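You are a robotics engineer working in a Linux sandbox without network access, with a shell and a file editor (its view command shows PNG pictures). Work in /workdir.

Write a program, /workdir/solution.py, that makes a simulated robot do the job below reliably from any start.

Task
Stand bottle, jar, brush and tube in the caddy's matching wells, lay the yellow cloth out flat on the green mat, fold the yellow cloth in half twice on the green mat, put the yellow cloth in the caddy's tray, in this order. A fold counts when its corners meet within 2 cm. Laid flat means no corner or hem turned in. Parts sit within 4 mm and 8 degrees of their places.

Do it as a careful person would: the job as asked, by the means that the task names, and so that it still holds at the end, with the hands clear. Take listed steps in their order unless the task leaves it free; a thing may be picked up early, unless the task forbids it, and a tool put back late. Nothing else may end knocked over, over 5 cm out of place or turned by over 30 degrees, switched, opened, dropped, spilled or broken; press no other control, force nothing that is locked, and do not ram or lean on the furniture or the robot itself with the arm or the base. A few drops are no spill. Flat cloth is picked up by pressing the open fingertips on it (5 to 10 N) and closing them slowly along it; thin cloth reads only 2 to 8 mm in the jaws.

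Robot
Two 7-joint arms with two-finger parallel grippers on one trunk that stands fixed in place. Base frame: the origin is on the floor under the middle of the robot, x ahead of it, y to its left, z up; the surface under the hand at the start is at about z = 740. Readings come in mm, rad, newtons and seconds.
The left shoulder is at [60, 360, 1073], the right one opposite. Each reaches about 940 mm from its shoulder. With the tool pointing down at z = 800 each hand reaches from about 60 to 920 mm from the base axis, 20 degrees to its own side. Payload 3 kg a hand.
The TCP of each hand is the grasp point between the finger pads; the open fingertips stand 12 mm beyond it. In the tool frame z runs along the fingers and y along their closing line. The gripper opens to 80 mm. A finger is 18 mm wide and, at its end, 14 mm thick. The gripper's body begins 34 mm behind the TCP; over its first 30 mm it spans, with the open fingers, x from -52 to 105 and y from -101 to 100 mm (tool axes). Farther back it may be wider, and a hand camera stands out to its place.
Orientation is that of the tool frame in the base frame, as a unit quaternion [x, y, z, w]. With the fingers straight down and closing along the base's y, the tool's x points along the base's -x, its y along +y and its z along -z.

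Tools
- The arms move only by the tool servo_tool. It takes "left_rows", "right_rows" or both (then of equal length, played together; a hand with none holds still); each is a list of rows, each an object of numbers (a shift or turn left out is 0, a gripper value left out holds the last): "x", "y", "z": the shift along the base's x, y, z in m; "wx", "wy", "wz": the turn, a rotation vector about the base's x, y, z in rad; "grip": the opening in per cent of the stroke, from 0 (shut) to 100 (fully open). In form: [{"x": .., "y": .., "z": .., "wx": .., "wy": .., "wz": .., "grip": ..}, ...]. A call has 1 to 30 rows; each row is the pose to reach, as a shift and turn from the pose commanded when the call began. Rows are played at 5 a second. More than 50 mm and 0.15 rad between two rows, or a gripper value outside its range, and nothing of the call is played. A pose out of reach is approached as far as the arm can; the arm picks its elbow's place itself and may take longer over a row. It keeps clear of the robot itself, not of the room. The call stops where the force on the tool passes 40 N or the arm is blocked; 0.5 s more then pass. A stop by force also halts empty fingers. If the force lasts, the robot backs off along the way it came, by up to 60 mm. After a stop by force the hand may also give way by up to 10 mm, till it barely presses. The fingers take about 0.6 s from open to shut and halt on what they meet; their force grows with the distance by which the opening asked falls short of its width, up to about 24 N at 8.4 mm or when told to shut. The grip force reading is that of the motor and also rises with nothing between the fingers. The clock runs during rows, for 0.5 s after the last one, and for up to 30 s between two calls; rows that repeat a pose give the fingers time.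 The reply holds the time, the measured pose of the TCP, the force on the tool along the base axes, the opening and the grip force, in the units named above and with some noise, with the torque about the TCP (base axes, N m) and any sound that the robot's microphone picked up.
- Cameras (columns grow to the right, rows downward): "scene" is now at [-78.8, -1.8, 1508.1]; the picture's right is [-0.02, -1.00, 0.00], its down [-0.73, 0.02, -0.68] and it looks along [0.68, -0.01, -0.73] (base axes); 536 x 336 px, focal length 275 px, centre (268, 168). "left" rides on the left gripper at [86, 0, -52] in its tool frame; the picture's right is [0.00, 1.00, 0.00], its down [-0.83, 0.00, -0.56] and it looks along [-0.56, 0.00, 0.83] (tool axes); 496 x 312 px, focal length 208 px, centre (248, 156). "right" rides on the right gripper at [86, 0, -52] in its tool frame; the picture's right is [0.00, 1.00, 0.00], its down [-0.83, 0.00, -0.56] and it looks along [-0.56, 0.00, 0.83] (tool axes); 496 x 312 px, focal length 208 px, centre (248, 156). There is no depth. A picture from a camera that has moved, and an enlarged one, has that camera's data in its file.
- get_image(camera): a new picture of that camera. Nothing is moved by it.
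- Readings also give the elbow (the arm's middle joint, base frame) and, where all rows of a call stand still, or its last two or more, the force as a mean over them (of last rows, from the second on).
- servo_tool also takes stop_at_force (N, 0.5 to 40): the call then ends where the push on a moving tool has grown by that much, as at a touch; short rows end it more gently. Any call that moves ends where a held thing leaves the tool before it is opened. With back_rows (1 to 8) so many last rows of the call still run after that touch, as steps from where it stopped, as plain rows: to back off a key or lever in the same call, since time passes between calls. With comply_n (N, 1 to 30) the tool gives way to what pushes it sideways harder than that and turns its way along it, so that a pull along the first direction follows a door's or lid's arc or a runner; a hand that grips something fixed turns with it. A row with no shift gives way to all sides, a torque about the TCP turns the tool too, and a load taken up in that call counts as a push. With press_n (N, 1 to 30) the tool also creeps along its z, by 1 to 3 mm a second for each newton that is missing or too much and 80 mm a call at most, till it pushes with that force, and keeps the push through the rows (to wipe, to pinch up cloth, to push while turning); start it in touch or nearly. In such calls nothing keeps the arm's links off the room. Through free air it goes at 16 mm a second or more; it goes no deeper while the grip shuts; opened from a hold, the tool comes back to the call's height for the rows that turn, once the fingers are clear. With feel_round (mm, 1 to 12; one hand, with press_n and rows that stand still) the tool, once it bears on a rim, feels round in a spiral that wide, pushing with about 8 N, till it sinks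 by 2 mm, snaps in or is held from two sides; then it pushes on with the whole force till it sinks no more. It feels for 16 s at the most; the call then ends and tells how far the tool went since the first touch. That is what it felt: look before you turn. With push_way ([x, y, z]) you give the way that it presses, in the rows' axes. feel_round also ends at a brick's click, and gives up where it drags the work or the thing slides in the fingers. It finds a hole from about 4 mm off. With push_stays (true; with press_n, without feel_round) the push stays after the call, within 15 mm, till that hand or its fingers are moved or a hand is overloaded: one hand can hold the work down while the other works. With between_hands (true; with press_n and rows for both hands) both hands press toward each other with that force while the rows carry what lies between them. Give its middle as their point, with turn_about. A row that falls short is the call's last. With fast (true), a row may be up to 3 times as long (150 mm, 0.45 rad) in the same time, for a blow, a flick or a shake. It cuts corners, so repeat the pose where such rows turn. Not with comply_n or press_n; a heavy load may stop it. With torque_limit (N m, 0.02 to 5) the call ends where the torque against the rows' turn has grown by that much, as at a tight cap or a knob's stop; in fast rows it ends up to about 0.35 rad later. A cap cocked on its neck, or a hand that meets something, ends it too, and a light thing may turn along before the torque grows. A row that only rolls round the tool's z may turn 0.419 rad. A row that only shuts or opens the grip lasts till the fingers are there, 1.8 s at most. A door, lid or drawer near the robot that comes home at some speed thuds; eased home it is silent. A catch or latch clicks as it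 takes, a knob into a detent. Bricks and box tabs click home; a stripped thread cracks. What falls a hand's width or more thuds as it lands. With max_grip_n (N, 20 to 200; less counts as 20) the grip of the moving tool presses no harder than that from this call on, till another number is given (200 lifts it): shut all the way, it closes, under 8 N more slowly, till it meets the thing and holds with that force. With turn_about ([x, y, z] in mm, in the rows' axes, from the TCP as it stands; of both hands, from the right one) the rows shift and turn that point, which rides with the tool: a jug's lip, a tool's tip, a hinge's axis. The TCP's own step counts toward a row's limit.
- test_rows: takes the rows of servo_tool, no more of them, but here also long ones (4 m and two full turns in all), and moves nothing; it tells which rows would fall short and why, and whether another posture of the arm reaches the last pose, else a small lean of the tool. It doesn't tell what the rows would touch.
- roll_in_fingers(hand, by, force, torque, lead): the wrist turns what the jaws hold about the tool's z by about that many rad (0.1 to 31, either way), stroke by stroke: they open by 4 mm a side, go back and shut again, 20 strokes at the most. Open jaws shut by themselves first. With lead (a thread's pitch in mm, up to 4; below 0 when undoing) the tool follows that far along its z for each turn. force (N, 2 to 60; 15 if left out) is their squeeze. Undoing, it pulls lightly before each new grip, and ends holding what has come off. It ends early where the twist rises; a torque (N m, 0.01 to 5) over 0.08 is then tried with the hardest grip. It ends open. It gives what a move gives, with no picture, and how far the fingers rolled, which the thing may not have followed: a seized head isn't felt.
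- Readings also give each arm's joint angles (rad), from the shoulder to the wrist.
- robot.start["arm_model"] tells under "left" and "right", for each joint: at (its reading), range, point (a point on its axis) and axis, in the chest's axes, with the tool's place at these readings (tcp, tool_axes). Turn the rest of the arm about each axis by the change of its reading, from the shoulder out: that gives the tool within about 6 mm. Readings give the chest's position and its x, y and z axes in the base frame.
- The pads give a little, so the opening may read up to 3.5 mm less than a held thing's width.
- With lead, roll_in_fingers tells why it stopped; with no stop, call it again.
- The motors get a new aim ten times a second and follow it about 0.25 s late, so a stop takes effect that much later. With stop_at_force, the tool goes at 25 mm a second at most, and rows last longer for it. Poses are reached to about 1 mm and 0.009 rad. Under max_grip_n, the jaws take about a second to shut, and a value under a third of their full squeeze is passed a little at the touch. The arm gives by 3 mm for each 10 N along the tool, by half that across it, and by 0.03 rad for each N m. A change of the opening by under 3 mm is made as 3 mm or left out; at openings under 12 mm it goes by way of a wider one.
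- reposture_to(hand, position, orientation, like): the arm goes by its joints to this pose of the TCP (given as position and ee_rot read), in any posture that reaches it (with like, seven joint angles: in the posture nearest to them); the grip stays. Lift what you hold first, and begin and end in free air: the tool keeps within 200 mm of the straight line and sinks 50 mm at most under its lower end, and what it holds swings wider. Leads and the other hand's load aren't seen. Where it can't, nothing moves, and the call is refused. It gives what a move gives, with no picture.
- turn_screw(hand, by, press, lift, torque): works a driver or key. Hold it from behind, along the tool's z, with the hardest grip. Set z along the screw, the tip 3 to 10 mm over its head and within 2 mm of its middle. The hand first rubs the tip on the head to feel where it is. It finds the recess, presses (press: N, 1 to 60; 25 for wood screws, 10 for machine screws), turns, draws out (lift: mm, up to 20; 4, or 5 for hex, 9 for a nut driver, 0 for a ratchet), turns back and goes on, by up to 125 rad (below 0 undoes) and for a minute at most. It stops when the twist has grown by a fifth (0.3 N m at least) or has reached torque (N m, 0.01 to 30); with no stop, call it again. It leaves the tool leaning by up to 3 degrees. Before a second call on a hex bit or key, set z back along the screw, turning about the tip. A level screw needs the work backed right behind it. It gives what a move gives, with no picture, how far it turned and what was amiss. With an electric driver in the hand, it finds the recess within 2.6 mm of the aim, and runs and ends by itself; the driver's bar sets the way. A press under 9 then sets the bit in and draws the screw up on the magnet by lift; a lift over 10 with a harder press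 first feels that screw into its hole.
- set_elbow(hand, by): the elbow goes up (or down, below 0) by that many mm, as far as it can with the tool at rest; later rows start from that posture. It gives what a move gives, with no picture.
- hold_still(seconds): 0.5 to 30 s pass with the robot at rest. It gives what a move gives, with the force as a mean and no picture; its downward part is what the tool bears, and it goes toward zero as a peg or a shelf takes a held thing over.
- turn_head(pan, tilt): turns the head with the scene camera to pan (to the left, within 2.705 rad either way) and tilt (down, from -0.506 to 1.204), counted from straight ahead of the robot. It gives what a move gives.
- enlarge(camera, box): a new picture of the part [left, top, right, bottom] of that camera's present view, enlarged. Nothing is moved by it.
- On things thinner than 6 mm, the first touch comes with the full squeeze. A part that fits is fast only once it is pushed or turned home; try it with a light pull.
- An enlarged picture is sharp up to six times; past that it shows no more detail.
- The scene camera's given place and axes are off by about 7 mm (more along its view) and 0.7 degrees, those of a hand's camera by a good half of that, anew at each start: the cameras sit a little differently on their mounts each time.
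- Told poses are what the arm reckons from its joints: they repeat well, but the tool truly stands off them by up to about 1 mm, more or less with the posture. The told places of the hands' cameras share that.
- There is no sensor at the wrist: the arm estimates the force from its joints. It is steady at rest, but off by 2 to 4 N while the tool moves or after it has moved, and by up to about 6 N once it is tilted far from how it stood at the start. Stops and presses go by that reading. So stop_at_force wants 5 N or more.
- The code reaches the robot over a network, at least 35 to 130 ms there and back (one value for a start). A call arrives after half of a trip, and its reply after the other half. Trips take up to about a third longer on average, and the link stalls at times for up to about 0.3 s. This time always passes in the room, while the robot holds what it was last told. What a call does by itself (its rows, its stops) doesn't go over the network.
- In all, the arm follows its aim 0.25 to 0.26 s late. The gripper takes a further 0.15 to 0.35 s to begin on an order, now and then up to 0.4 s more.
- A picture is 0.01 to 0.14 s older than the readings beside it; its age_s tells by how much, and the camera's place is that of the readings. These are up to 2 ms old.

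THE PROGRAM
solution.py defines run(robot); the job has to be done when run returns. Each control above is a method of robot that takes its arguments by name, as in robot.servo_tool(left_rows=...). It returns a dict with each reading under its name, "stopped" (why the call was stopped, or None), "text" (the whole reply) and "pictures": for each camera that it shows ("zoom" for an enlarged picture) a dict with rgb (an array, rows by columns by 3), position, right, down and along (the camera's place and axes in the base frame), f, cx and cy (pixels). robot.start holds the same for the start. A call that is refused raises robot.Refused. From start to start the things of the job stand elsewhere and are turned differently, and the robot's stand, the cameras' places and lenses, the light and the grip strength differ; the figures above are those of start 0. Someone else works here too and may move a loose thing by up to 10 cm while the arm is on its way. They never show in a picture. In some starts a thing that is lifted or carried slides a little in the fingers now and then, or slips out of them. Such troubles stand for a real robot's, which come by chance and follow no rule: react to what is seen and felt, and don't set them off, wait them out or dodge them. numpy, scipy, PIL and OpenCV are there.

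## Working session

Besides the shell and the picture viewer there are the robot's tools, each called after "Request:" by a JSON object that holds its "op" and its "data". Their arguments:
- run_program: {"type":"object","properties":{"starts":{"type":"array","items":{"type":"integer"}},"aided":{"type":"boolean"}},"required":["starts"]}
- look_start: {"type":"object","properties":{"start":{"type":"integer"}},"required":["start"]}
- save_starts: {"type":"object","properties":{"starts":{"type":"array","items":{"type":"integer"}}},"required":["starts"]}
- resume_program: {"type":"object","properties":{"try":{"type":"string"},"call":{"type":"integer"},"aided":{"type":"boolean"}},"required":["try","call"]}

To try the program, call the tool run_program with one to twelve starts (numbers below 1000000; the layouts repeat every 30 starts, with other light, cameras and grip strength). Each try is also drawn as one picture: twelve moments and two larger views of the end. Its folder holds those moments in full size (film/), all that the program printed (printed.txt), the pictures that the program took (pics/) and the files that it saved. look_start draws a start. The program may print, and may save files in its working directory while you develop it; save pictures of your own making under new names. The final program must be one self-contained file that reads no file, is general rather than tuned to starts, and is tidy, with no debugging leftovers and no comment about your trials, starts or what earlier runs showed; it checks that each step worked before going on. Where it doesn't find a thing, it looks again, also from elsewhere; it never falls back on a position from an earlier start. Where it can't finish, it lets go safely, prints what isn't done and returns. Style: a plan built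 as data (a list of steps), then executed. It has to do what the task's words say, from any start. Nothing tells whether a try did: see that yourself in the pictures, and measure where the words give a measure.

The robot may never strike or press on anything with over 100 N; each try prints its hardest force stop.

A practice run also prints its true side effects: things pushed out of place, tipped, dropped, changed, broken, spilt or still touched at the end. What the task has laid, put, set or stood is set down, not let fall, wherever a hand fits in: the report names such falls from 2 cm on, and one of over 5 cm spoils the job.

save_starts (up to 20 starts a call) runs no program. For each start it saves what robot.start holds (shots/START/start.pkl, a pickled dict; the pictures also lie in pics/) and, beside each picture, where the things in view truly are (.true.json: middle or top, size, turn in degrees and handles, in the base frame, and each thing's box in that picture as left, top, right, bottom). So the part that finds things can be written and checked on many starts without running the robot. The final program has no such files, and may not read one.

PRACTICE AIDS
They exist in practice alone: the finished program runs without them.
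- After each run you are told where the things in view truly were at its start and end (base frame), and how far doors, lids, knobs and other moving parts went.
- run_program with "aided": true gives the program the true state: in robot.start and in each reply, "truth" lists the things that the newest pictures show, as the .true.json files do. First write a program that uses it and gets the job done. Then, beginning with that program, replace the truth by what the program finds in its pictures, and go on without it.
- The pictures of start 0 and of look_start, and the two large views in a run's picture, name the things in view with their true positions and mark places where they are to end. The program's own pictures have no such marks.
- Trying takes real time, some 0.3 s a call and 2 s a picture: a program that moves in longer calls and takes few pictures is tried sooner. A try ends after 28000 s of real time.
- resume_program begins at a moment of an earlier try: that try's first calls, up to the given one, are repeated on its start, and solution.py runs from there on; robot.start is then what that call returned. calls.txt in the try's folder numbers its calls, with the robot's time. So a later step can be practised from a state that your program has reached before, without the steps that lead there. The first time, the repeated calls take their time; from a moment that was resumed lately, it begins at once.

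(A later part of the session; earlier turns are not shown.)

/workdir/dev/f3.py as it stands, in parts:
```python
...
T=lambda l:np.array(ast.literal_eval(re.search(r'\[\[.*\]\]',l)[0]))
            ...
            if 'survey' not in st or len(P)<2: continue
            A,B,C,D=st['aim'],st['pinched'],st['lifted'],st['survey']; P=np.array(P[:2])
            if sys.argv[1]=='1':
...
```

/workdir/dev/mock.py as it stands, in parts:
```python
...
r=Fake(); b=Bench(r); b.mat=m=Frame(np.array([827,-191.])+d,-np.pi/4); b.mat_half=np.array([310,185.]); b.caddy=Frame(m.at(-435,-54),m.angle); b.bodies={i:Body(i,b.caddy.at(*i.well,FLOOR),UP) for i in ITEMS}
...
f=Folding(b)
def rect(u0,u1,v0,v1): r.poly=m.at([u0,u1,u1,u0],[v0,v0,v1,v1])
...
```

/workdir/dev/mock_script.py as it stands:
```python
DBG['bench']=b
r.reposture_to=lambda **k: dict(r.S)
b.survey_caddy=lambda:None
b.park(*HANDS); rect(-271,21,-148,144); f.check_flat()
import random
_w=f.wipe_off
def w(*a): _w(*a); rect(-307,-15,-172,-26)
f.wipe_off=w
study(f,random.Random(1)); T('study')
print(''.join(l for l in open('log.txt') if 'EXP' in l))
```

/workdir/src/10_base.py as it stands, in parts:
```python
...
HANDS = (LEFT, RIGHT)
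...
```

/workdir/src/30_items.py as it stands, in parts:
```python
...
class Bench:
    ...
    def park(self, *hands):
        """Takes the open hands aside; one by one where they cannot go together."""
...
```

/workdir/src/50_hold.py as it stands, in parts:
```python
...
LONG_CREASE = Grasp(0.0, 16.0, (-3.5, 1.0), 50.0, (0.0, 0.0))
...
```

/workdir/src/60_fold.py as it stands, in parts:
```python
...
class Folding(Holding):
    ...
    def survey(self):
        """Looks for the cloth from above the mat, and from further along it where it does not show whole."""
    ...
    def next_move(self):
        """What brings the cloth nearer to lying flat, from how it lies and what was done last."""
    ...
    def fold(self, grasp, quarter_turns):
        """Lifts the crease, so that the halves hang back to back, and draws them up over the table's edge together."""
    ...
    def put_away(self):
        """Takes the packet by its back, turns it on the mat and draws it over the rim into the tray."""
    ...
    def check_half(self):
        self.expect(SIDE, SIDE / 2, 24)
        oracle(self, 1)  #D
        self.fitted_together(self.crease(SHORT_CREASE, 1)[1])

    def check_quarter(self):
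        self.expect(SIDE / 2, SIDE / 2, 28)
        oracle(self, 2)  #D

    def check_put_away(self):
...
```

```bash
cd /workdir && cat dev/mock.py | head -80; echo ----; cat dev/mock_script_full.py; python -m pyflakes solution.py 2>/dev/null | head -20
```

```text
# smoke test of the motion code with a kinematic stand-in: python dev/mock.py [dx dy]
import sys,os,pickle; os.makedirs('/workdir/tmp/mock',exist_ok=True); os.chdir('/workdir/tmp/mock')
exec(open('/workdir/solution.py').read())
def keep(*a): pass
DBG['sid']=0
class Fake:
    class Refused(Exception): pass
    def __init__(s):
        s.start=pickle.load(open('/workdir/shots/0/start.pkl','rb')); s.S={k:v for k,v in s.start.items() if k not in('pictures','arm_model')}; s.S.update(stopped=None,text=''); s.poly=None; s.least=1e9; s.taut=240
    def servo_tool(s,left_rows=None,right_rows=None,**o):
        n=0; P={}
        for h,rows in ((LEFT,left_rows),(RIGHT,right_rows)):
            if not rows: continue
            assert 1<=len(rows)<=30 and n in(0,len(rows)); n=len(rows); k=3 if o.get('fast') else 1
            A=np.array([[0]*6]+[[r.get(c,0) for c in('x','y','z','wx','wy','wz')] for r in rows],float)
            assert np.linalg.norm(np.diff(A[:,:3],axis=0),axis=1).max()<=.05*k,'row too long'
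            R=Rotation.from_rotvec(A[:,3:]); assert (R[1:]*R[:-1].inv()).magnitude().max()<=.15*k,'row turns too far'
            s.S[h+'_position']=list(np.array(s.S[h+'_position'])+1000*A[-1,:3]); s.S[h+'_ee_rot']=list((R[-1]*Rotation.from_quat(s.S[h+'_ee_rot'])).as_quat())
            if o.get('press_n'): s.S[h+'_position'][2]=754
            g=[r['grip'] for r in rows if 'grip' in r]
            if g: assert 0<=min(g) and max(g)<=100; s.S[h+'_gripper_width']=max(g[-1]*.8,2.2); s.S[h+'_grip_force']=24*(g[-1]==0)
        if o.get('stop_at_force')==6 and right_rows and abs(right_rows[-1].get('z',0))<1e-6:
            d=np.subtract(s.S['right_position'],s.S['left_position']); s.S['right_position']=list(s.S['left_position']+unit(d)*s.taut); return dict(s.S,stopped='force')
        s.S['time']+=n*.2+.5; return dict(s.S)
    def hold_still(s,seconds): s.S['time']+=seconds; return dict(s.S)
    def pic(s,camera):
        if camera=='scene': p=dict(s.start['pictures']['scene'])
        else:
            R=Rotation.from_quat(s.S[camera+'_ee_rot']); p=dict(position=s.S[camera+'_position']+R.apply([86,0,-52]),right=R.apply([0,1,0]),down=R.apply([-.829,0,-.559]),along=R.apply([-.559,0,.829]),f=208,cx=248,cy=156,rgb=np.zeros((312,496,3)))
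        v=View(p,0,np.ones(3)); px=np.stack(np.meshgrid(np.arange(v.rgb.shape[1]),np.arange(v.rgb.shape[0])),-1)+.5; X=v.on_level(px,742)[...,:2]
        im=np.full(v.rgb.shape,200,np.uint8); inside=v.rays(px)[...,2]<0
        for a,b in zip(s.poly,np.roll(s.poly,-1,0)): inside&=(b[0]-a[0])*(X[...,1]-a[1])-(b[1]-a[1])*(X[...,0]-a[0])>0
        im[inside]=(210,170,30); p['rgb']=im; return p
    def get_image(s,camera): return dict(s.S,pictures={camera:s.pic(camera)})
    def enlarge(s,camera,box): return dict(s.S,pictures={'zoom':s.pic(camera)})
d=np.array([*map(float,sys.argv[1:3])] or [0,0])
r=Fake(); b=Bench(r); b.mat=m=Frame(np.array([827,-191.])+d,-np.pi/4); b.mat_half=np.array([310,185.]); b.caddy=Frame(m.at(-435,-54),m.angle); b.bodies={i:Body(i,b.caddy.at(*i.well,FLOOR),UP) for i in ITEMS}
b.cameras.white={c:np.full(3,200.) for c in('scene',LEFT,RIGHT)}
f=Folding(b)
def rect(u0,u1,v0,v1): r.poly=m.at([u0,u1,u1,u0],[v0,v0,v1,v1])
def tri(tip,d): r.poly=np.array([tip,tip-150*d+140*across(d),tip-150*d-140*across(d)])
_f=Arms.follow
def follow(s,samples,*a,**k):
    P={h:samples[h] if h in samples else [s.pose(h)]*len(next(iter(samples.values()))) for h in HANDS}
    g=min(gap_between({LEFT:l,RIGHT:q}) for l,q in zip(P[LEFT],P[RIGHT])); room=min(b.room(np.vstack(hand_points(p,s.width(h)))) for h in samples for p in samples[h])
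    far=[h for h in samples for p in samples[h] if not within_reach(h,p,3) or p[5] not in yaw_choices(h,p,p[5])]
    if g<10 or room<6 or far: print('  !',[x.name for x in __import__('traceback').extract_stack()[1:-1]],'gap',round(g),'room',round(room),far[:1])
    return _f(s,samples,*a,**k)
Arms.follow=follow
def T(n): print(n,round(r.S['time']))
exec(open('/workdir/dev/mock_script.py').read())
----
DBG['bench']=b
r.reposture_to=lambda **k: dict(r.S)
b.survey_caddy=lambda:None
def placed(L): rect(-155-L/2,-155+L/2,-172,-26)
b.park(*HANDS); rect(-80,80,-80,50); f.survey(); f.take_hem(); n=f.trail_lowest_corner(); tri(n-20*LEFTWARD,LEFTWARD); f.take_tip(LEFT,n,LEFTWARD); r.taut=330
n=f.trail_next_corner(); tri(n+20*AHEAD+20*LEFTWARD,-AHEAD); f.take_tip(RIGHT,n,-AHEAD); r.taut=240; f.trail_side(); T('spread')
rect(-265,27,-160,120); f.survey(); f.lay_out(); T('near'); rect(-271,21,-148,144); f.check_flat(); f.lay_out(); T('side'); f.flicks=3; f.survey(); r.taut=274; f.lay_out(); T('turn')
f.survey(); f.fold(LONG_CREASE,0); T('fold1'); placed(292); f.check_half()
f.fold(SHORT_CREASE,1); T('fold2'); placed(146); f.check_quarter(); f.put_away(); T('tray'); rect(-508,-362,-127,19); f.check_put_away(); f.survey()
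f.take_hem(); f.trail_lowest_corner(); f.let_go()
rect(-290,0,-148,142); f.survey(); f.take_edge(f.edge(-m.v)); f.swing_round(f.lane(-145)); f.let_go(); T('letgo2')
```

```bash
cd /workdir && cat > dev/mock_script.py <<'EOF'
DBG['bench']=b
r.reposture_to=lambda **k: dict(r.S)
b.survey_caddy=lambda:None
ORACLE=(1e9,1e9)
def placed(L): rect(-155-L/2,-155+L/2,-172,-26)
b.park(*HANDS)
rect(-271,21,-148,144); f.survey(); f.fold(LONG_CREASE,0); T('fold1'); placed(292); f.check_half()
try: f.fold(SHORT_CREASE,1)
except Setback as e: print('setback',e)
SHORT_CREASE=replace(SHORT_CREASE,widths=(0,9))
f.check_half(); f.fold(SHORT_CREASE,1); T('fold2'); placed(146); f.check_quarter(); f.put_away(); T('tray'); rect(-508,-362,-127,19); f.check_put_away(); f.survey()
placed(292); f.throws=0; f.last=None; f.survey(); print(f.next_move().__name__)
EOF
sed -i "s/st\['aim'\]/st['take_crease']/" dev/f3.py; python dev/mock.py 2>&1 | tail -20
```

```text
fold1 37
setback the cloth did not come up in a tidy pleat
fold2 100
tray 132
throw_near_edge
```

Request:
{"op": "run_program", "data": {"starts": [0,1,2,3,4,5,7,8,9,13,17,24], "aided": true}}

```text
start 0: the program ran to its end; ended at 1016 s after 653 calls; force stops 0; side effects: none; picture: runs/047_start0/film.png
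truly, at the start (base frame, mm): alcohol bottle middle [477.0, 152.0, 788.0], turned -45.0 degrees; flux jar middle [481.0, 7.0, 765.0], turned -45.0 degrees; dusting brush middle [407.0, 74.0, 783.0], turned -45.0 degrees; swab tube middle [548.0, 81.0, 778.0], turned -45.0 degrees; yellow cloth middle [819.0, -204.0, 758.0], its own corners [[892.0, -138.0, 741.0], [866.0, -225.0, 741.0], [788.0, -258.0, 744.0], [729.0, -131.0, 741.0]], 21% lying open; caddy's tray top [481.0, 78.0, 744.0], turned -45.0 degrees; cleaning caddy middle [506.0, 103.0, 751.0], turned -45.0 degrees
truly, at the end (base frame, mm): alcohol bottle middle [477.0, 152.0, 788.0], turned -45.0 degrees; flux jar middle [481.0, 7.0, 765.0], turned -45.0 degrees; dusting brush middle [407.0, 74.0, 783.0], turned -45.0 degrees; swab tube middle [548.0, 81.0, 778.0], turned -42.0 degrees; yellow cloth middle [646.0, -145.0, 744.0], its own corners [[493.0, -83.0, 750.0], [499.0, -94.0, 741.0], [713.0, -298.0, 741.0], [690.0, -290.0, 751.0]], 48% lying open; green mat top [827.0, -191.0, 740.0], turned -45.0 degrees; caddy's tray top [481.0, 78.0, 744.0], turned -45.0 degrees; cleaning caddy middle [506.0, 103.0, 751.0], turned -45.0 degrees
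Not done: lay the cloth out flat on the mat

start 1: the program crashed; ended at 828 s after 524 calls; force stops 1, the hardest at 40 N; side effects: none; picture: runs/047_start1/film.png
truly, at the start (base frame, mm): alcohol bottle middle [477.0, 223.0, 788.0], turned -45.0 degrees; flux jar middle [481.0, 78.0, 765.0], turned -45.0 degrees; dusting brush middle [407.0, 145.0, 783.0], turned -45.0 degrees; swab tube middle [548.0, 152.0, 778.0], turned -45.0 degrees; yellow cloth middle [819.0, -133.0, 758.0], its own corners [[892.0, -68.0, 741.0], [866.0, -154.0, 741.0], [788.0, -187.0, 744.0], [729.0, -60.0, 741.0]], 21% lying open; green mat top [827.0, -120.0, 740.0], turned -45.0 degrees; caddy's tray top [481.0, 148.0, 744.0], turned -45.0 degrees; cleaning caddy middle [506.0, 173.0, 751.0], turned -45.0 degrees
truly, at the end (base frame, mm): alcohol bottle middle [474.0, 234.0, 788.0], turned -57.0 degrees; flux jar middle [404.0, 110.0, 765.0], turned 18.0 degrees; dusting brush middle [402.0, 146.0, 783.0], turned -40.0 degrees; swab tube middle [551.0, 165.0, 778.0], turned -57.0 degrees; yellow cloth middle [473.0, 133.0, 752.0], its own corners [[576.0, 124.0, 745.0], [563.0, 137.0, 749.0], [557.0, 143.0, 754.0], [565.0, 136.0, 746.0]], 24% lying open; green mat top [827.0, -120.0, 740.0], turned -45.0 degrees; caddy's tray top [481.0, 148.0, 744.0], turned -45.0 degrees; cleaning caddy middle [506.0, 173.0, 751.0], turned -45.0 degrees
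Traceback (most recent call last):
  File "solution.py", line 1954, in run
    left_over = execute(robot, plan, bench.arms, folding.let_go)
  File "solution.py", line 1934, in execute
    if succeeds(robot, step.name, step.check):
       ~~~~~~~~^^^^^^^^^^^^^^^^^^^^^^^^^^^^^^
  File "solution.py", line 1920, in succeeds
    action()
    ~~~~~~^^
  File "solution.py", line 1883, in check_put_away
    true_cloth(tray, "intray"); shape(self); oracle(self, 3)  #D
                                             ~~~~~~^^^^^^^^^
  File "solution.py", line 2051, in oracle
    f.bench.travel({hand:reaching(hand,pose(level(q[k],TABLE+(115 if stage<3 else 140))+(55 if stage<3 else 40)*out,yaw_choices(hand,q[k],heading(-out))[0]))})
                                                                                                                    ~~~~~~~~~~~~~~~~~~~~~~~~~~~~~~~~~~~~^^^
IndexError: list index out of range

start 2: the program ran to its end; ended at 1020 s after 607 calls; force stops 0; side effects: none; picture: runs/047_start2/film.png
truly, at the start (base frame, mm): alcohol bottle middle [477.0, 152.0, 788.0], turned -45.0 degrees; flux jar middle [481.0, 7.0, 765.0], turned -45.0 degrees; dusting brush middle [407.0, 74.0, 783.0], turned -45.0 degrees; swab tube middle [548.0, 81.0, 778.0], turned -45.0 degrees; yellow cloth middle [819.0, -204.0, 758.0], its own corners [[892.0, -138.0, 741.0], [866.0, -225.0, 741.0], [788.0, -258.0, 744.0], [729.0, -131.0, 741.0]], 21% lying open; green mat top [827.0, -191.0, 740.0], turned -45.0 degrees; caddy's tray top [481.0, 78.0, 744.0], turned -45.0 degrees; cleaning caddy middle [506.0, 103.0, 751.0], turned -45.0 degrees
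truly, at the end (base frame, mm): alcohol bottle middle [477.0, 152.0, 788.0], turned -45.0 degrees; flux jar middle [481.0, 7.0, 765.0], turned -45.0 degrees; dusting brush middle [407.0, 74.0, 783.0], turned -45.0 degrees; swab tube middle [574.0, 82.0, 755.0], turned -95.0 degrees; yellow cloth middle [710.0, -113.0, 744.0], its own corners [[664.0, 34.0, 748.0], [520.0, -132.0, 762.0], [736.0, -315.0, 749.0], [894.0, -87.0, 741.0]], 86% lying open; green mat top [827.0, -191.0, 740.0], turned -45.0 degrees; caddy's tray top [481.0, 78.0, 744.0], turned -45.0 degrees; cleaning caddy middle [506.0, 103.0, 751.0], turned -45.0 degrees
Not done: lay the cloth out flat on the mat

start 3: the program ran to its end; ended at 1011 s after 589 calls; force stops 0; side effects: none; picture: runs/047_start3/film.png
truly, at the start (base frame, mm): alcohol bottle middle [442.0, 187.0, 788.0], turned -45.0 degrees; flux jar middle [445.0, 42.0, 765.0], turned -45.0 degrees; dusting brush middle [371.0, 110.0, 783.0], turned -45.0 degrees; swab tube middle [513.0, 117.0, 778.0], turned -45.0 degrees; yellow cloth middle [784.0, -168.0, 758.0], its own corners [[857.0, -103.0, 741.0], [831.0, -190.0, 741.0], [752.0, -223.0, 744.0], [694.0, -95.0, 741.0]], 21% lying open; green mat top [792.0, -156.0, 740.0], turned -45.0 degrees; caddy's tray top [445.0, 113.0, 744.0], turned -45.0 degrees; cleaning caddy middle [470.0, 138.0, 751.0], turned -45.0 degrees
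truly, at the end (base frame, mm): alcohol bottle middle [442.0, 187.0, 788.0], turned -45.0 degrees; flux jar middle [445.0, 42.0, 765.0], turned -45.0 degrees; dusting brush middle [371.0, 110.0, 783.0], turned -45.0 degrees; swab tube middle [513.0, 117.0, 778.0], turned -45.0 degrees; yellow cloth middle [605.0, -107.0, 743.0], its own corners [[670.0, -255.0, 743.0], [671.0, -254.0, 741.0], [450.0, -60.0, 746.0], [458.0, -68.0, 753.0]], 50% lying open; green mat top [792.0, -156.0, 740.0], turned -45.0 degrees; caddy's tray top [445.0, 113.0, 744.0], turned -45.0 degrees; cleaning caddy middle [470.0, 138.0, 751.0], turned -45.0 degrees
Not done: fold the cloth in half again

start 4: the program ran to its end; ended at 1054 s after 670 calls; force stops 0; side effects: none; picture: runs/047_start4/film.png
truly, at the start (base frame, mm): alcohol bottle middle [477.0, 152.0, 788.0], turned -45.0 degrees; flux jar middle [481.0, 7.0, 765.0], turned -45.0 degrees; dusting brush middle [407.0, 74.0, 783.0], turned -45.0 degrees; swab tube middle [548.0, 81.0, 778.0], turned -45.0 degrees; yellow cloth middle [819.0, -204.0, 758.0], its own corners [[892.0, -138.0, 741.0], [866.0, -225.0, 741.0], [788.0, -258.0, 744.0], [729.0, -131.0, 741.0]], 21% lying open; green mat top [827.0, -191.0, 740.0], turned -45.0 degrees; caddy's tray top [481.0, 78.0, 744.0], turned -45.0 degrees; cleaning caddy middle [506.0, 103.0, 751.0], turned -45.0 degrees
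truly, at the end (base frame, mm): alcohol bottle middle [477.0, 152.0, 788.0], turned -45.0 degrees; flux jar middle [481.0, 7.0, 765.0], turned -45.0 degrees; dusting brush middle [407.0, 74.0, 783.0], turned -45.0 degrees; swab tube middle [548.0, 81.0, 778.0], turned -45.0 degrees; yellow cloth middle [726.0, -124.0, 742.0], its own corners [[521.0, -127.0, 743.0], [727.0, -317.0, 750.0], [929.0, -126.0, 743.0], [727.0, 78.0, 750.0]], 95% lying open; green mat top [827.0, -191.0, 740.0], turned -45.0 degrees; caddy's tray top [481.0, 78.0, 744.0], turned -45.0 degrees; cleaning caddy middle [506.0, 103.0, 751.0], turned -45.0 degrees
Not done: lay the cloth out flat on the mat

start 5: the program ran to its end; ended at 1027 s after 624 calls; force stops 0; side effects: none; picture: runs/047_start5/film.png
truly, at the start (base frame, mm): alcohol bottle middle [477.0, 152.0, 788.0], turned -45.0 degrees; flux jar middle [481.0, 7.0, 765.0], turned -45.0 degrees; dusting brush middle [407.0, 74.0, 783.0], turned -45.0 degrees; swab tube middle [548.0, 81.0, 778.0], turned -45.0 degrees; yellow cloth middle [819.0, -204.0, 758.0], its own corners [[892.0, -138.0, 741.0], [866.0, -225.0, 741.0], [788.0, -258.0, 744.0], [729.0, -131.0, 741.0]], 21% lying open; green mat top [827.0, -191.0, 740.0], turned -45.0 degrees; caddy's tray top [481.0, 78.0, 744.0], turned -45.0 degrees; cleaning caddy middle [506.0, 103.0, 751.0], turned -45.0 degrees
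truly, at the end (base frame, mm): alcohol bottle middle [477.0, 152.0, 788.0], turned -45.0 degrees; flux jar middle [481.0, 7.0, 765.0], turned -45.0 degrees; dusting brush middle [406.0, 74.0, 783.0], turned -45.0 degrees; swab tube middle [548.0, 82.0, 778.0], turned -45.0 degrees; yellow cloth middle [711.0, -110.0, 743.0], its own corners [[715.0, -314.0, 744.0], [871.0, -113.0, 761.0], [701.0, 96.0, 745.0], [527.0, -106.0, 745.0]], 90% lying open; green mat top [827.0, -191.0, 740.0], turned -45.0 degrees; caddy's tray top [481.0, 78.0, 744.0], turned -45.0 degrees; cleaning caddy middle [505.0, 103.0, 751.0], turned -45.0 degrees
Not done: lay the cloth out flat on the mat

start 7: the program crashed; ended at 1012 s after 606 calls; force stops 0; side effects: none; picture: runs/047_start7/film.png
truly, at the start (base frame, mm): alcohol bottle middle [477.0, 223.0, 788.0], turned -45.0 degrees; flux jar middle [481.0, 78.0, 765.0], turned -45.0 degrees; dusting brush middle [407.0, 145.0, 783.0], turned -45.0 degrees; swab tube middle [548.0, 152.0, 778.0], turned -45.0 degrees; yellow cloth middle [819.0, -133.0, 758.0], its own corners [[892.0, -68.0, 741.0], [866.0, -154.0, 741.0], [788.0, -187.0, 744.0], [729.0, -60.0, 741.0]], 21% lying open; green mat top [827.0, -120.0, 740.0], turned -45.0 degrees; caddy's tray top [481.0, 148.0, 744.0], turned -45.0 degrees; cleaning caddy middle [506.0, 173.0, 751.0], turned -45.0 degrees
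truly, at the end (base frame, mm): alcohol bottle middle [459.0, 248.0, 788.0], turned -51.0 degrees; flux jar middle [413.0, 113.0, 765.0], turned -1.0 degrees; dusting brush middle [401.0, 148.0, 783.0], turned -45.0 degrees; swab tube middle [533.0, 193.0, 778.0], turned -90.0 degrees; yellow cloth middle [476.0, 140.0, 752.0], its own corners [[568.0, 133.0, 755.0], [564.0, 136.0, 756.0], [570.0, 136.0, 745.0], [570.0, 134.0, 747.0]], 22% lying open; green mat top [827.0, -120.0, 740.0], turned -45.0 degrees; caddy's tray top [481.0, 149.0, 744.0], turned -45.0 degrees; cleaning caddy middle [506.0, 173.0, 751.0], turned -45.0 degrees
Traceback (most recent call last):
  File "solution.py", line 1954, in run
    left_over = execute(robot, plan, bench.arms, folding.let_go)
  File "solution.py", line 1934, in execute
    if succeeds(robot, step.name, step.check):
       ~~~~~~~~^^^^^^^^^^^^^^^^^^^^^^^^^^^^^^
  File "solution.py", line 1920, in succeeds
    action()
    ~~~~~~^^
  File "solution.py", line 1883, in check_put_away
    true_cloth(tray, "intray"); shape(self); oracle(self, 3)  #D
                                             ~~~~~~^^^^^^^^^
  File "solution.py", line 2051, in oracle
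    f.bench.travel({hand:reaching(hand,pose(level(q[k],TABLE+(115 if stage<3 else 140))+(55 if stage<3 else 40)*out,yaw_choices(hand,q[k],heading(-out))[0]))})
                                                                                                                    ~~~~~~~~~~~~~~~~~~~~~~~~~~~~~~~~~~~~^^^
IndexError: list index out of range

start 8: the program ran to its end; ended at 1078 s after 648 calls; force stops 0; side effects: none; picture: runs/047_start8/film.png
truly, at the start (base frame, mm): alcohol bottle middle [442.0, 258.0, 788.0], turned -45.0 degrees; flux jar middle [445.0, 113.0, 765.0], turned -45.0 degrees; dusting brush middle [371.0, 180.0, 783.0], turned -45.0 degrees; swab tube middle [513.0, 187.0, 778.0], turned -45.0 degrees; yellow cloth middle [784.0, -98.0, 758.0], its own corners [[857.0, -32.0, 741.0], [831.0, -119.0, 741.0], [752.0, -152.0, 744.0], [694.0, -24.0, 741.0]], 21% lying open; green mat top [792.0, -85.0, 740.0], turned -45.0 degrees; caddy's tray top [445.0, 184.0, 744.0], turned -45.0 degrees; cleaning caddy middle [470.0, 209.0, 751.0], turned -45.0 degrees
truly, at the end (base frame, mm): alcohol bottle middle [442.0, 258.0, 788.0], turned -45.0 degrees; flux jar middle [445.0, 113.0, 765.0], turned -45.0 degrees; dusting brush middle [371.0, 180.0, 783.0], turned -45.0 degrees; swab tube middle [513.0, 187.0, 778.0], turned -45.0 degrees; yellow cloth middle [700.0, -13.0, 742.0], its own corners [[903.0, -19.0, 741.0], [706.0, 183.0, 741.0], [498.0, -6.0, 741.0], [695.0, -203.0, 759.0]], 97% lying open; green mat top [792.0, -85.0, 740.0], turned -45.0 degrees; caddy's tray top [445.0, 184.0, 744.0], turned -45.0 degrees; cleaning caddy middle [470.0, 209.0, 751.0], turned -45.0 degrees
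Not done: lay the cloth out flat on the mat

start 9: the program ran to its end; ended at 1008 s after 611 calls; force stops 0; side effects: none; picture: runs/047_start9/film.png
truly, at the start (base frame, mm): alcohol bottle middle [477.0, 152.0, 788.0], turned -45.0 degrees; flux jar middle [481.0, 7.0, 765.0], turned -45.0 degrees; dusting brush middle [407.0, 74.0, 783.0], turned -45.0 degrees; swab tube middle [548.0, 81.0, 778.0], turned -45.0 degrees; yellow cloth middle [819.0, -204.0, 758.0], its own corners [[892.0, -138.0, 741.0], [866.0, -225.0, 741.0], [788.0, -258.0, 744.0], [729.0, -131.0, 741.0]], 21% lying open; green mat top [827.0, -191.0, 740.0], turned -45.0 degrees; caddy's tray top [481.0, 78.0, 744.0], turned -45.0 degrees; cleaning caddy middle [506.0, 103.0, 751.0], turned -45.0 degrees
truly, at the end (base frame, mm): alcohol bottle middle [477.0, 152.0, 788.0], turned -45.0 degrees; flux jar middle [481.0, 7.0, 765.0], turned -45.0 degrees; dusting brush middle [407.0, 74.0, 783.0], turned -45.0 degrees; swab tube middle [548.0, 81.0, 778.0], turned -45.0 degrees; yellow cloth middle [657.0, -112.0, 749.0], its own corners [[801.0, -174.0, 743.0], [742.0, 40.0, 741.0], [596.0, 11.0, 753.0], [582.0, -224.0, 753.0]], 60% lying open; green mat top [827.0, -191.0, 740.0], turned -45.0 degrees; caddy's tray top [481.0, 78.0, 744.0], turned -45.0 degrees; cleaning caddy middle [506.0, 103.0, 751.0], turned -45.0 degrees
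Not done: lay the cloth out flat on the mat

start 13: the program ran to its end; ended at 1030 s after 598 calls; force stops 0; side effects: none; picture: runs/047_start13/film.png
truly, at the start (base frame, mm): alcohol bottle middle [442.0, 187.0, 788.0], turned -45.0 degrees; flux jar middle [445.0, 42.0, 765.0], turned -45.0 degrees; dusting brush middle [371.0, 110.0, 783.0], turned -45.0 degrees; swab tube middle [513.0, 117.0, 778.0], turned -45.0 degrees; yellow cloth middle [784.0, -168.0, 758.0], its own corners [[857.0, -103.0, 741.0], [831.0, -190.0, 741.0], [752.0, -223.0, 744.0], [694.0, -95.0, 741.0]], 21% lying open; green mat top [792.0, -156.0, 740.0], turned -45.0 degrees; caddy's tray top [445.0, 113.0, 744.0], turned -45.0 degrees; cleaning caddy middle [470.0, 138.0, 751.0], turned -45.0 degrees
truly, at the end (base frame, mm): alcohol bottle middle [442.0, 187.0, 788.0], turned -45.0 degrees; flux jar middle [445.0, 42.0, 765.0], turned -45.0 degrees; dusting brush middle [371.0, 110.0, 783.0], turned -45.0 degrees; swab tube middle [513.0, 117.0, 778.0], turned -45.0 degrees; yellow cloth middle [693.0, -89.0, 746.0], its own corners [[810.0, -69.0, 745.0], [713.0, 93.0, 755.0], [496.0, -83.0, 743.0], [677.0, -249.0, 741.0]], 78% lying open; green mat top [792.0, -156.0, 740.0], turned -45.0 degrees; caddy's tray top [445.0, 113.0, 744.0], turned -45.0 degrees; cleaning caddy middle [470.0, 138.0, 751.0], turned -45.0 degrees
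Not done: lay the cloth out flat on the mat

start 17: the program ran to its end; ended at 1064 s after 668 calls; force stops 1, the hardest at 40 N; side effects: none; picture: runs/047_start17/film.png
truly, at the start (base frame, mm): alcohol bottle middle [407.0, 223.0, 788.0], turned -45.0 degrees; flux jar middle [410.0, 78.0, 765.0], turned -45.0 degrees; dusting brush middle [336.0, 145.0, 783.0], turned -45.0 degrees; swab tube middle [477.0, 152.0, 778.0], turned -45.0 degrees; yellow cloth middle [749.0, -133.0, 758.0], its own corners [[822.0, -68.0, 741.0], [795.0, -154.0, 741.0], [717.0, -187.0, 744.0], [659.0, -60.0, 741.0]], 21% lying open; green mat top [757.0, -120.0, 740.0], turned -45.0 degrees; caddy's tray top [410.0, 148.0, 744.0], turned -45.0 degrees; cleaning caddy middle [435.0, 173.0, 751.0], turned -45.0 degrees
truly, at the end (base frame, mm): alcohol bottle middle [407.0, 223.0, 788.0], turned -45.0 degrees; flux jar middle [410.0, 78.0, 765.0], turned -45.0 degrees; dusting brush middle [336.0, 145.0, 783.0], turned -45.0 degrees; swab tube middle [477.0, 152.0, 778.0], turned -45.0 degrees; yellow cloth middle [592.0, -19.0, 747.0], its own corners [[550.0, -81.0, 744.0], [668.0, 92.0, 743.0], [619.0, 131.0, 751.0], [467.0, -71.0, 749.0]], 48% lying open; green mat top [757.0, -120.0, 740.0], turned -45.0 degrees; caddy's tray top [410.0, 148.0, 744.0], turned -45.0 degrees; cleaning caddy middle [435.0, 173.0, 751.0], turned -45.0 degrees
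Not done: lay the cloth out flat on the mat

start 24: the program ran to its end; ended at 1034 s after 634 calls; force stops 0; side effects: none; picture: runs/047_start24/film.png
truly, at the start (base frame, mm): alcohol bottle middle [407.0, 223.0, 788.0], turned -45.0 degrees; flux jar middle [410.0, 78.0, 765.0], turned -45.0 degrees; dusting brush middle [336.0, 145.0, 783.0], turned -45.0 degrees; swab tube middle [477.0, 152.0, 778.0], turned -45.0 degrees; yellow cloth middle [749.0, -133.0, 758.0], its own corners [[822.0, -68.0, 741.0], [795.0, -154.0, 741.0], [717.0, -187.0, 744.0], [659.0, -60.0, 741.0]], 21% lying open; green mat top [757.0, -120.0, 740.0], turned -45.0 degrees; caddy's tray top [410.0, 148.0, 744.0], turned -45.0 degrees; cleaning caddy middle [435.0, 173.0, 751.0], turned -45.0 degrees
truly, at the end (base frame, mm): alcohol bottle middle [407.0, 223.0, 788.0], turned -45.0 degrees; flux jar middle [410.0, 78.0, 765.0], turned -45.0 degrees; dusting brush middle [336.0, 145.0, 783.0], turned -45.0 degrees; swab tube middle [477.0, 152.0, 778.0], turned -46.0 degrees; yellow cloth middle [653.0, -33.0, 742.0], its own corners [[663.0, -237.0, 746.0], [855.0, -26.0, 753.0], [643.0, 172.0, 747.0], [447.0, -36.0, 741.0]], 96% lying open; green mat top [757.0, -120.0, 740.0], turned -45.0 degrees; caddy's tray top [410.0, 148.0, 744.0], turned -45.0 degrees; cleaning caddy middle [435.0, 173.0, 751.0], turned -45.0 degrees
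Not done: fold the cloth in half
```

```bash
cd /workdir && python dev/lay.py 047; grep -h CHECK runs/047_*/log.txt
```

```text
0: SPREAD !the_cloth_slipped_out_ [#26:255] SPREAD [#38:454] NEAR [#44:626] in [#49:741 b_17 c^92] FLIP [#54:572] NEAR [#66:861] =FLAT@431
     =FOLD1@484
     UNTIDY !the_cloth_did_not_come [#82:434] UNTIDY !the_cloth_did_not_come [#89:429] UNTIDY !the_cloth_did_not_come [#96:429] UNTIDY !the_cloth_did_not_come [#103:429] SPREAD [#119:636 a^15 c_143] NEAR [#127:749 c_16 d_34] in [#134:802 c_22] FLIP [#139:548] NEAR [#149:857] =FLAT@958
    
1: SPREAD [#25:492] NEAR [#33:810 c^25] in [#37:820] SIDE [#45:841] =FLAT@298
     =FOLD1@350
     SPREAD [#83:529 b_27 c^47 d_17] NEAR [#89:739 c^15 d_26] in **40N@587.2 [#96:825 c^19] SIDE [#102:844] =FLAT@669
     =FOLD1@722
     =FOLD2@769
    
2: SPREAD [#23:541] NEAR [#29:847] =FLAT@172
     NEAR [#48:849 a^17] =FLAT@275
     SPREAD [#73:694 a_31 b_18 c_112] NEAR [#79:740 a_27 c_20 d^74] in [#82:741 a_25 d^69] FLIP [#87:502 a^39] NEAR !the_cloth_lies_out_of_ [#93:515 a^29 c_82 d^97] SPREAD [#105:399] SPREAD [#118:595 b_26 c^70 d_67] NEAR !an_arm_fell_short_of_i [#122:595 b_25 c^87 d_62] NEAR !an_arm_fell_short_of_i [#127:587 c^92 d_49] NEAR !the_cloth_lies_out_of_ [#131:588 c^84 d_56] NEAR !the_cloth_lies_out_of_ [#135:587 b_15 c^85 d_48] NEAR !the_cloth_lies_out_of_ [#139:588 c^92 d_51] SPREAD [#151:605] NEAR [#157:761 c_24 d^60]
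3: SPREAD [#23:535] NEAR [#31:657 a_15 d_89] in [#39:700 a^30 d_71] FLIP [#44:481 a^28] NEAR [#54:756 a^29] in [#59:587 a^33 c^14 d^20] SPREAD [#71:495 a^81 b^32 c_50 d_30] SPREAD [#85:570 b_40 c^156 d^38] NEAR [#91:655 d_49] in [#99:798 d_57] FLIP [#104:539 a^14] NEAR [#112:850] =FLAT@850
     =FOLD1@906
     UNTIDY !the_cloth_did_not_come [#128:432] UNTIDY !the_cloth_did_not_come [#135:428]
4: SPREAD [#25:448] NEAR [#31:826] in [#35:819 a^15 d_14] FLIP [#40:542] NEAR [#50:848 d^14] =FLAT@304
     =FOLD1@357
     SPREAD [#90:343] SPREAD [#103:572] NEAR [#111:694 a_26 c^31 d^17] in [#117:815 c^22] FLIP [#122:499 a^26] NEAR [#130:772 a^20 d^22] in [#132:772 a^20 d^22] SIDE [#142:765 a^28 b^17 c_32] in [#147:835 c_29] FLIP [#152:569 b^23] NEAR [#162:841]
5: SPREAD [#23:659 a_21 c_158 d^23] NEAR [#29:692 a^30 d^58] in [#33:663 a^18 d^54] SPREAD [#45:421] NEAR [#51:696 c_40] in [#55:707 a_34 b_30 c_27] FLIP !the_cloth_lies_out_of_ [#57:707 a_34 b_30 c_27] SPREAD [#72:544 b_20 c_54] NEAR !the_cloth_slipped_out_ [#80:797 b_33 d_22] SPREAD [#94:553 a^19 b^15 c^60 d^38] SPREAD [#107:272] SPREAD [#122:503] SPREAD [#136:483] NEAR [#142:779 a^38 c^40]
7: SPREAD [#25:681 b_20 c_177] NEAR [#35:762 c_34] in [#38:777 c_18] SIDE [#44:833] =FLAT@275
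     =FOLD1@330
     UNTIDY !the_cloth_did_not_come [#60:432] UNTIDY !the_cloth_did_not_come [#67:429] SPREAD [#93:609 a_21 c_130 d^62] NEAR [#99:752 a^23 c_89] in [#102:744 a^22 b^15 c_82] FLIP [#109:536] NEAR [#119:834] in [#122:814] SIDE [#130:847] =FLAT@848
     =FOLD1@902
     =FOLD2@953
    
8: SPREAD [#23:591] NEAR [#29:829] =FLAT@180
     =FOLD1@236
     UNTIDY !the_cloth_did_not_come [#45:433] SPREAD [#61:652] NEAR [#67:831] in [#73:824] SIDE [#79:841] =FLAT@526
     =FOLD1@580
     SPREAD !a_tip_of_the_cloth_lie [#109:184] SPREAD [#124:527 a^15 b_44 c_136 d^21] NEAR [#130:721 b_32 c_45 d^21] in [#137:758 a^17 b^38 c_47] FLIP [#144:463] NEAR [#154:847 b^20]
9: SPREAD [#23:625] NEAR [#29:790 a^28 c_69] in [#36:827 c_55] FLIP [#41:559] NEAR [#51:854] =FLAT@343
     =FOLD1@400
     SPREAD [#88:630 a^59 c^131 d_45] SPREAD [#102:532 b^57 c_66 d_58] SPREAD [#114:545 a^40 b^18 c^32 d^28] SPREAD [#128:344] SPREAD [#146:509 a^85 b^41 c^35 d_22]
13: SPREAD [#23:645 b^26 c^92 d_32] NEAR [#29:834] =FLAT@174
     NEAR [#48:772 c_43] in [#53:809 c_25] SIDE [#59:850 d_25] =FLAT@374
     SPREAD [#84:265] SPREAD [#96:676 b^46 c_130] SPREAD !a_tip_of_the_cloth_lie [#105:318] SPREAD [#119:563 b^24 c^20 d^14] NEAR [#127:599] in [#129:599] SPREAD [#141:587 b_30 c^60 d^28] NEAR [#147:696 b_16 c^41 d^30]
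17: SPREAD [#23:640 a^14 b_14 c_72] NEAR [#29:828] =FLAT@168
     NEAR [#48:753 d_38] in [#54:799 a^17] FLIP [#59:529] NEAR [#67:848] =FLAT@421
     NEAR [#88:401] NEAR [#94:439] NEAR [#100:663 a^16 b_33 c_82 d_23] in **40N@643.0 [#105:698 b_32 c_72] FLIP [#110:505 b^29] NEAR [#120:802 b^27] in [#124:819] SIDE [#130:849] in [#132:849] SPREAD [#146:408] SPREAD [#160:421]
24: SPREAD [#23:522] NEAR [#29:770 a^22 d_42] in [#36:806 d_26] SIDE [#42:859] =FLAT@284
     NEAR [#61:456] SPREAD [#73:378] SPREAD [#87:598 b_57 c_97] NEAR [#95:729 b_38 c^86 d^17] in [#99:714 b_41 c_75 d^22] FLIP [#104:469] NEAR [#112:723 b^29 c^39] in [#120:819 c^69] SIDE [#126:859 d_53] in [#129:864 d_55] FLIP [#134:546 a^36] NEAR [#144:865 c^19] =FLAT@1031
    
CHECK 1 75 77 [4.0, 10.0, 289.0, 292.0, 294.0, 297.0]
CHECK 1 82 84 [4.0, 13.0, 282.0, 285.0, 290.0, 292.0]
CHECK 1 89 91 [5.0, 13.0, 281.0, 283.0, 288.0, 291.0]
CHECK 1 96 98 [6.0, 13.0, 280.0, 283.0, 289.0, 292.0]
CHECK 1 158 160 [15.0, 26.0, 274.0, 286.0, 296.0, 308.0]
CHECK 1 54 56 [4.0, 8.0, 290.0, 292.0, 297.0, 299.0]
CHECK 2 64 66 [4.0, 15.0, 17.0, 17.0, 17.0, 25.0]
CHECK 1 111 113 [3.0, 8.0, 289.0, 290.0, 295.0, 296.0]
CHECK 2 121 123 [4.0, 6.0, 6.0, 13.0, 15.0, 18.0]
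CHECK 1 38 40 [14.0, 21.0, 277.0, 291.0, 291.0, 305.0]
CHECK 1 68 70 [11.0, 18.0, 275.0, 282.0, 292.0, 300.0]
CHECK 1 38 40 [8.0, 16.0, 284.0, 290.0, 296.0, 303.0]
CHECK 1 76 78 [8.0, 14.0, 289.0, 290.0, 295.0, 296.0]
CHECK 1 38 40 [9.0, 23.0, 281.0, 286.0, 293.0, 298.0]
CHECK 1 57 59 [9.0, 25.0, 277.0, 285.0, 297.0, 304.0]
CHECK 1 51 53 [11.0, 23.0, 280.0, 290.0, 298.0, 308.0]
CHECK 1 121 123 [4.0, 12.0, 287.0, 287.0, 295.0, 296.0]
CHECK 1 128 130 [3.0, 11.0, 285.0, 286.0, 293.0, 293.0]
CHECK 1 135 137 [2.0, 13.0, 283.0, 283.0, 294.0, 294.0]
CHECK 1 59 61 [6.0, 7.0, 289.0, 291.0, 295.0, 297.0]
CHECK 2 69 71 [13.0, 13.0, 17.0, 20.0, 25.0, 32.0]
CHECK 1 53 55 [9.0, 10.0, 288.0, 292.0, 294.0, 298.0]
CHECK 1 60 62 [9.0, 10.0, 286.0, 286.0, 293.0, 293.0]
CHECK 1 67 69 [9.0, 10.0, 284.0, 286.0, 292.0, 293.0]
CHECK 1 139 141 [2.0, 7.0, 290.0, 291.0, 293.0, 294.0]
CHECK 2 149 151 [2.0, 8.0, 10.0, 12.0, 15.0, 15.0]
CHECK 1 38 40 [2.0, 13.0, 289.0, 291.0, 294.0, 296.0]
CHECK 1 45 47 [2.0, 14.0, 286.0, 287.0, 293.0, 295.0]
CHECK 1 88 90 [11.0, 12.0, 286.0, 291.0, 296.0, 301.0]
CHECK 2 98 100 [9.0, 22.0, 22.0, 22.0, 23.0, 41.0]
CHECK 1 60 62 [7.0, 9.0, 291.0, 294.0, 296.0, 298.0]
CHECK 2 70 72 [6.0, 23.0, 24.0, 28.0, 32.0, 44.0]
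```

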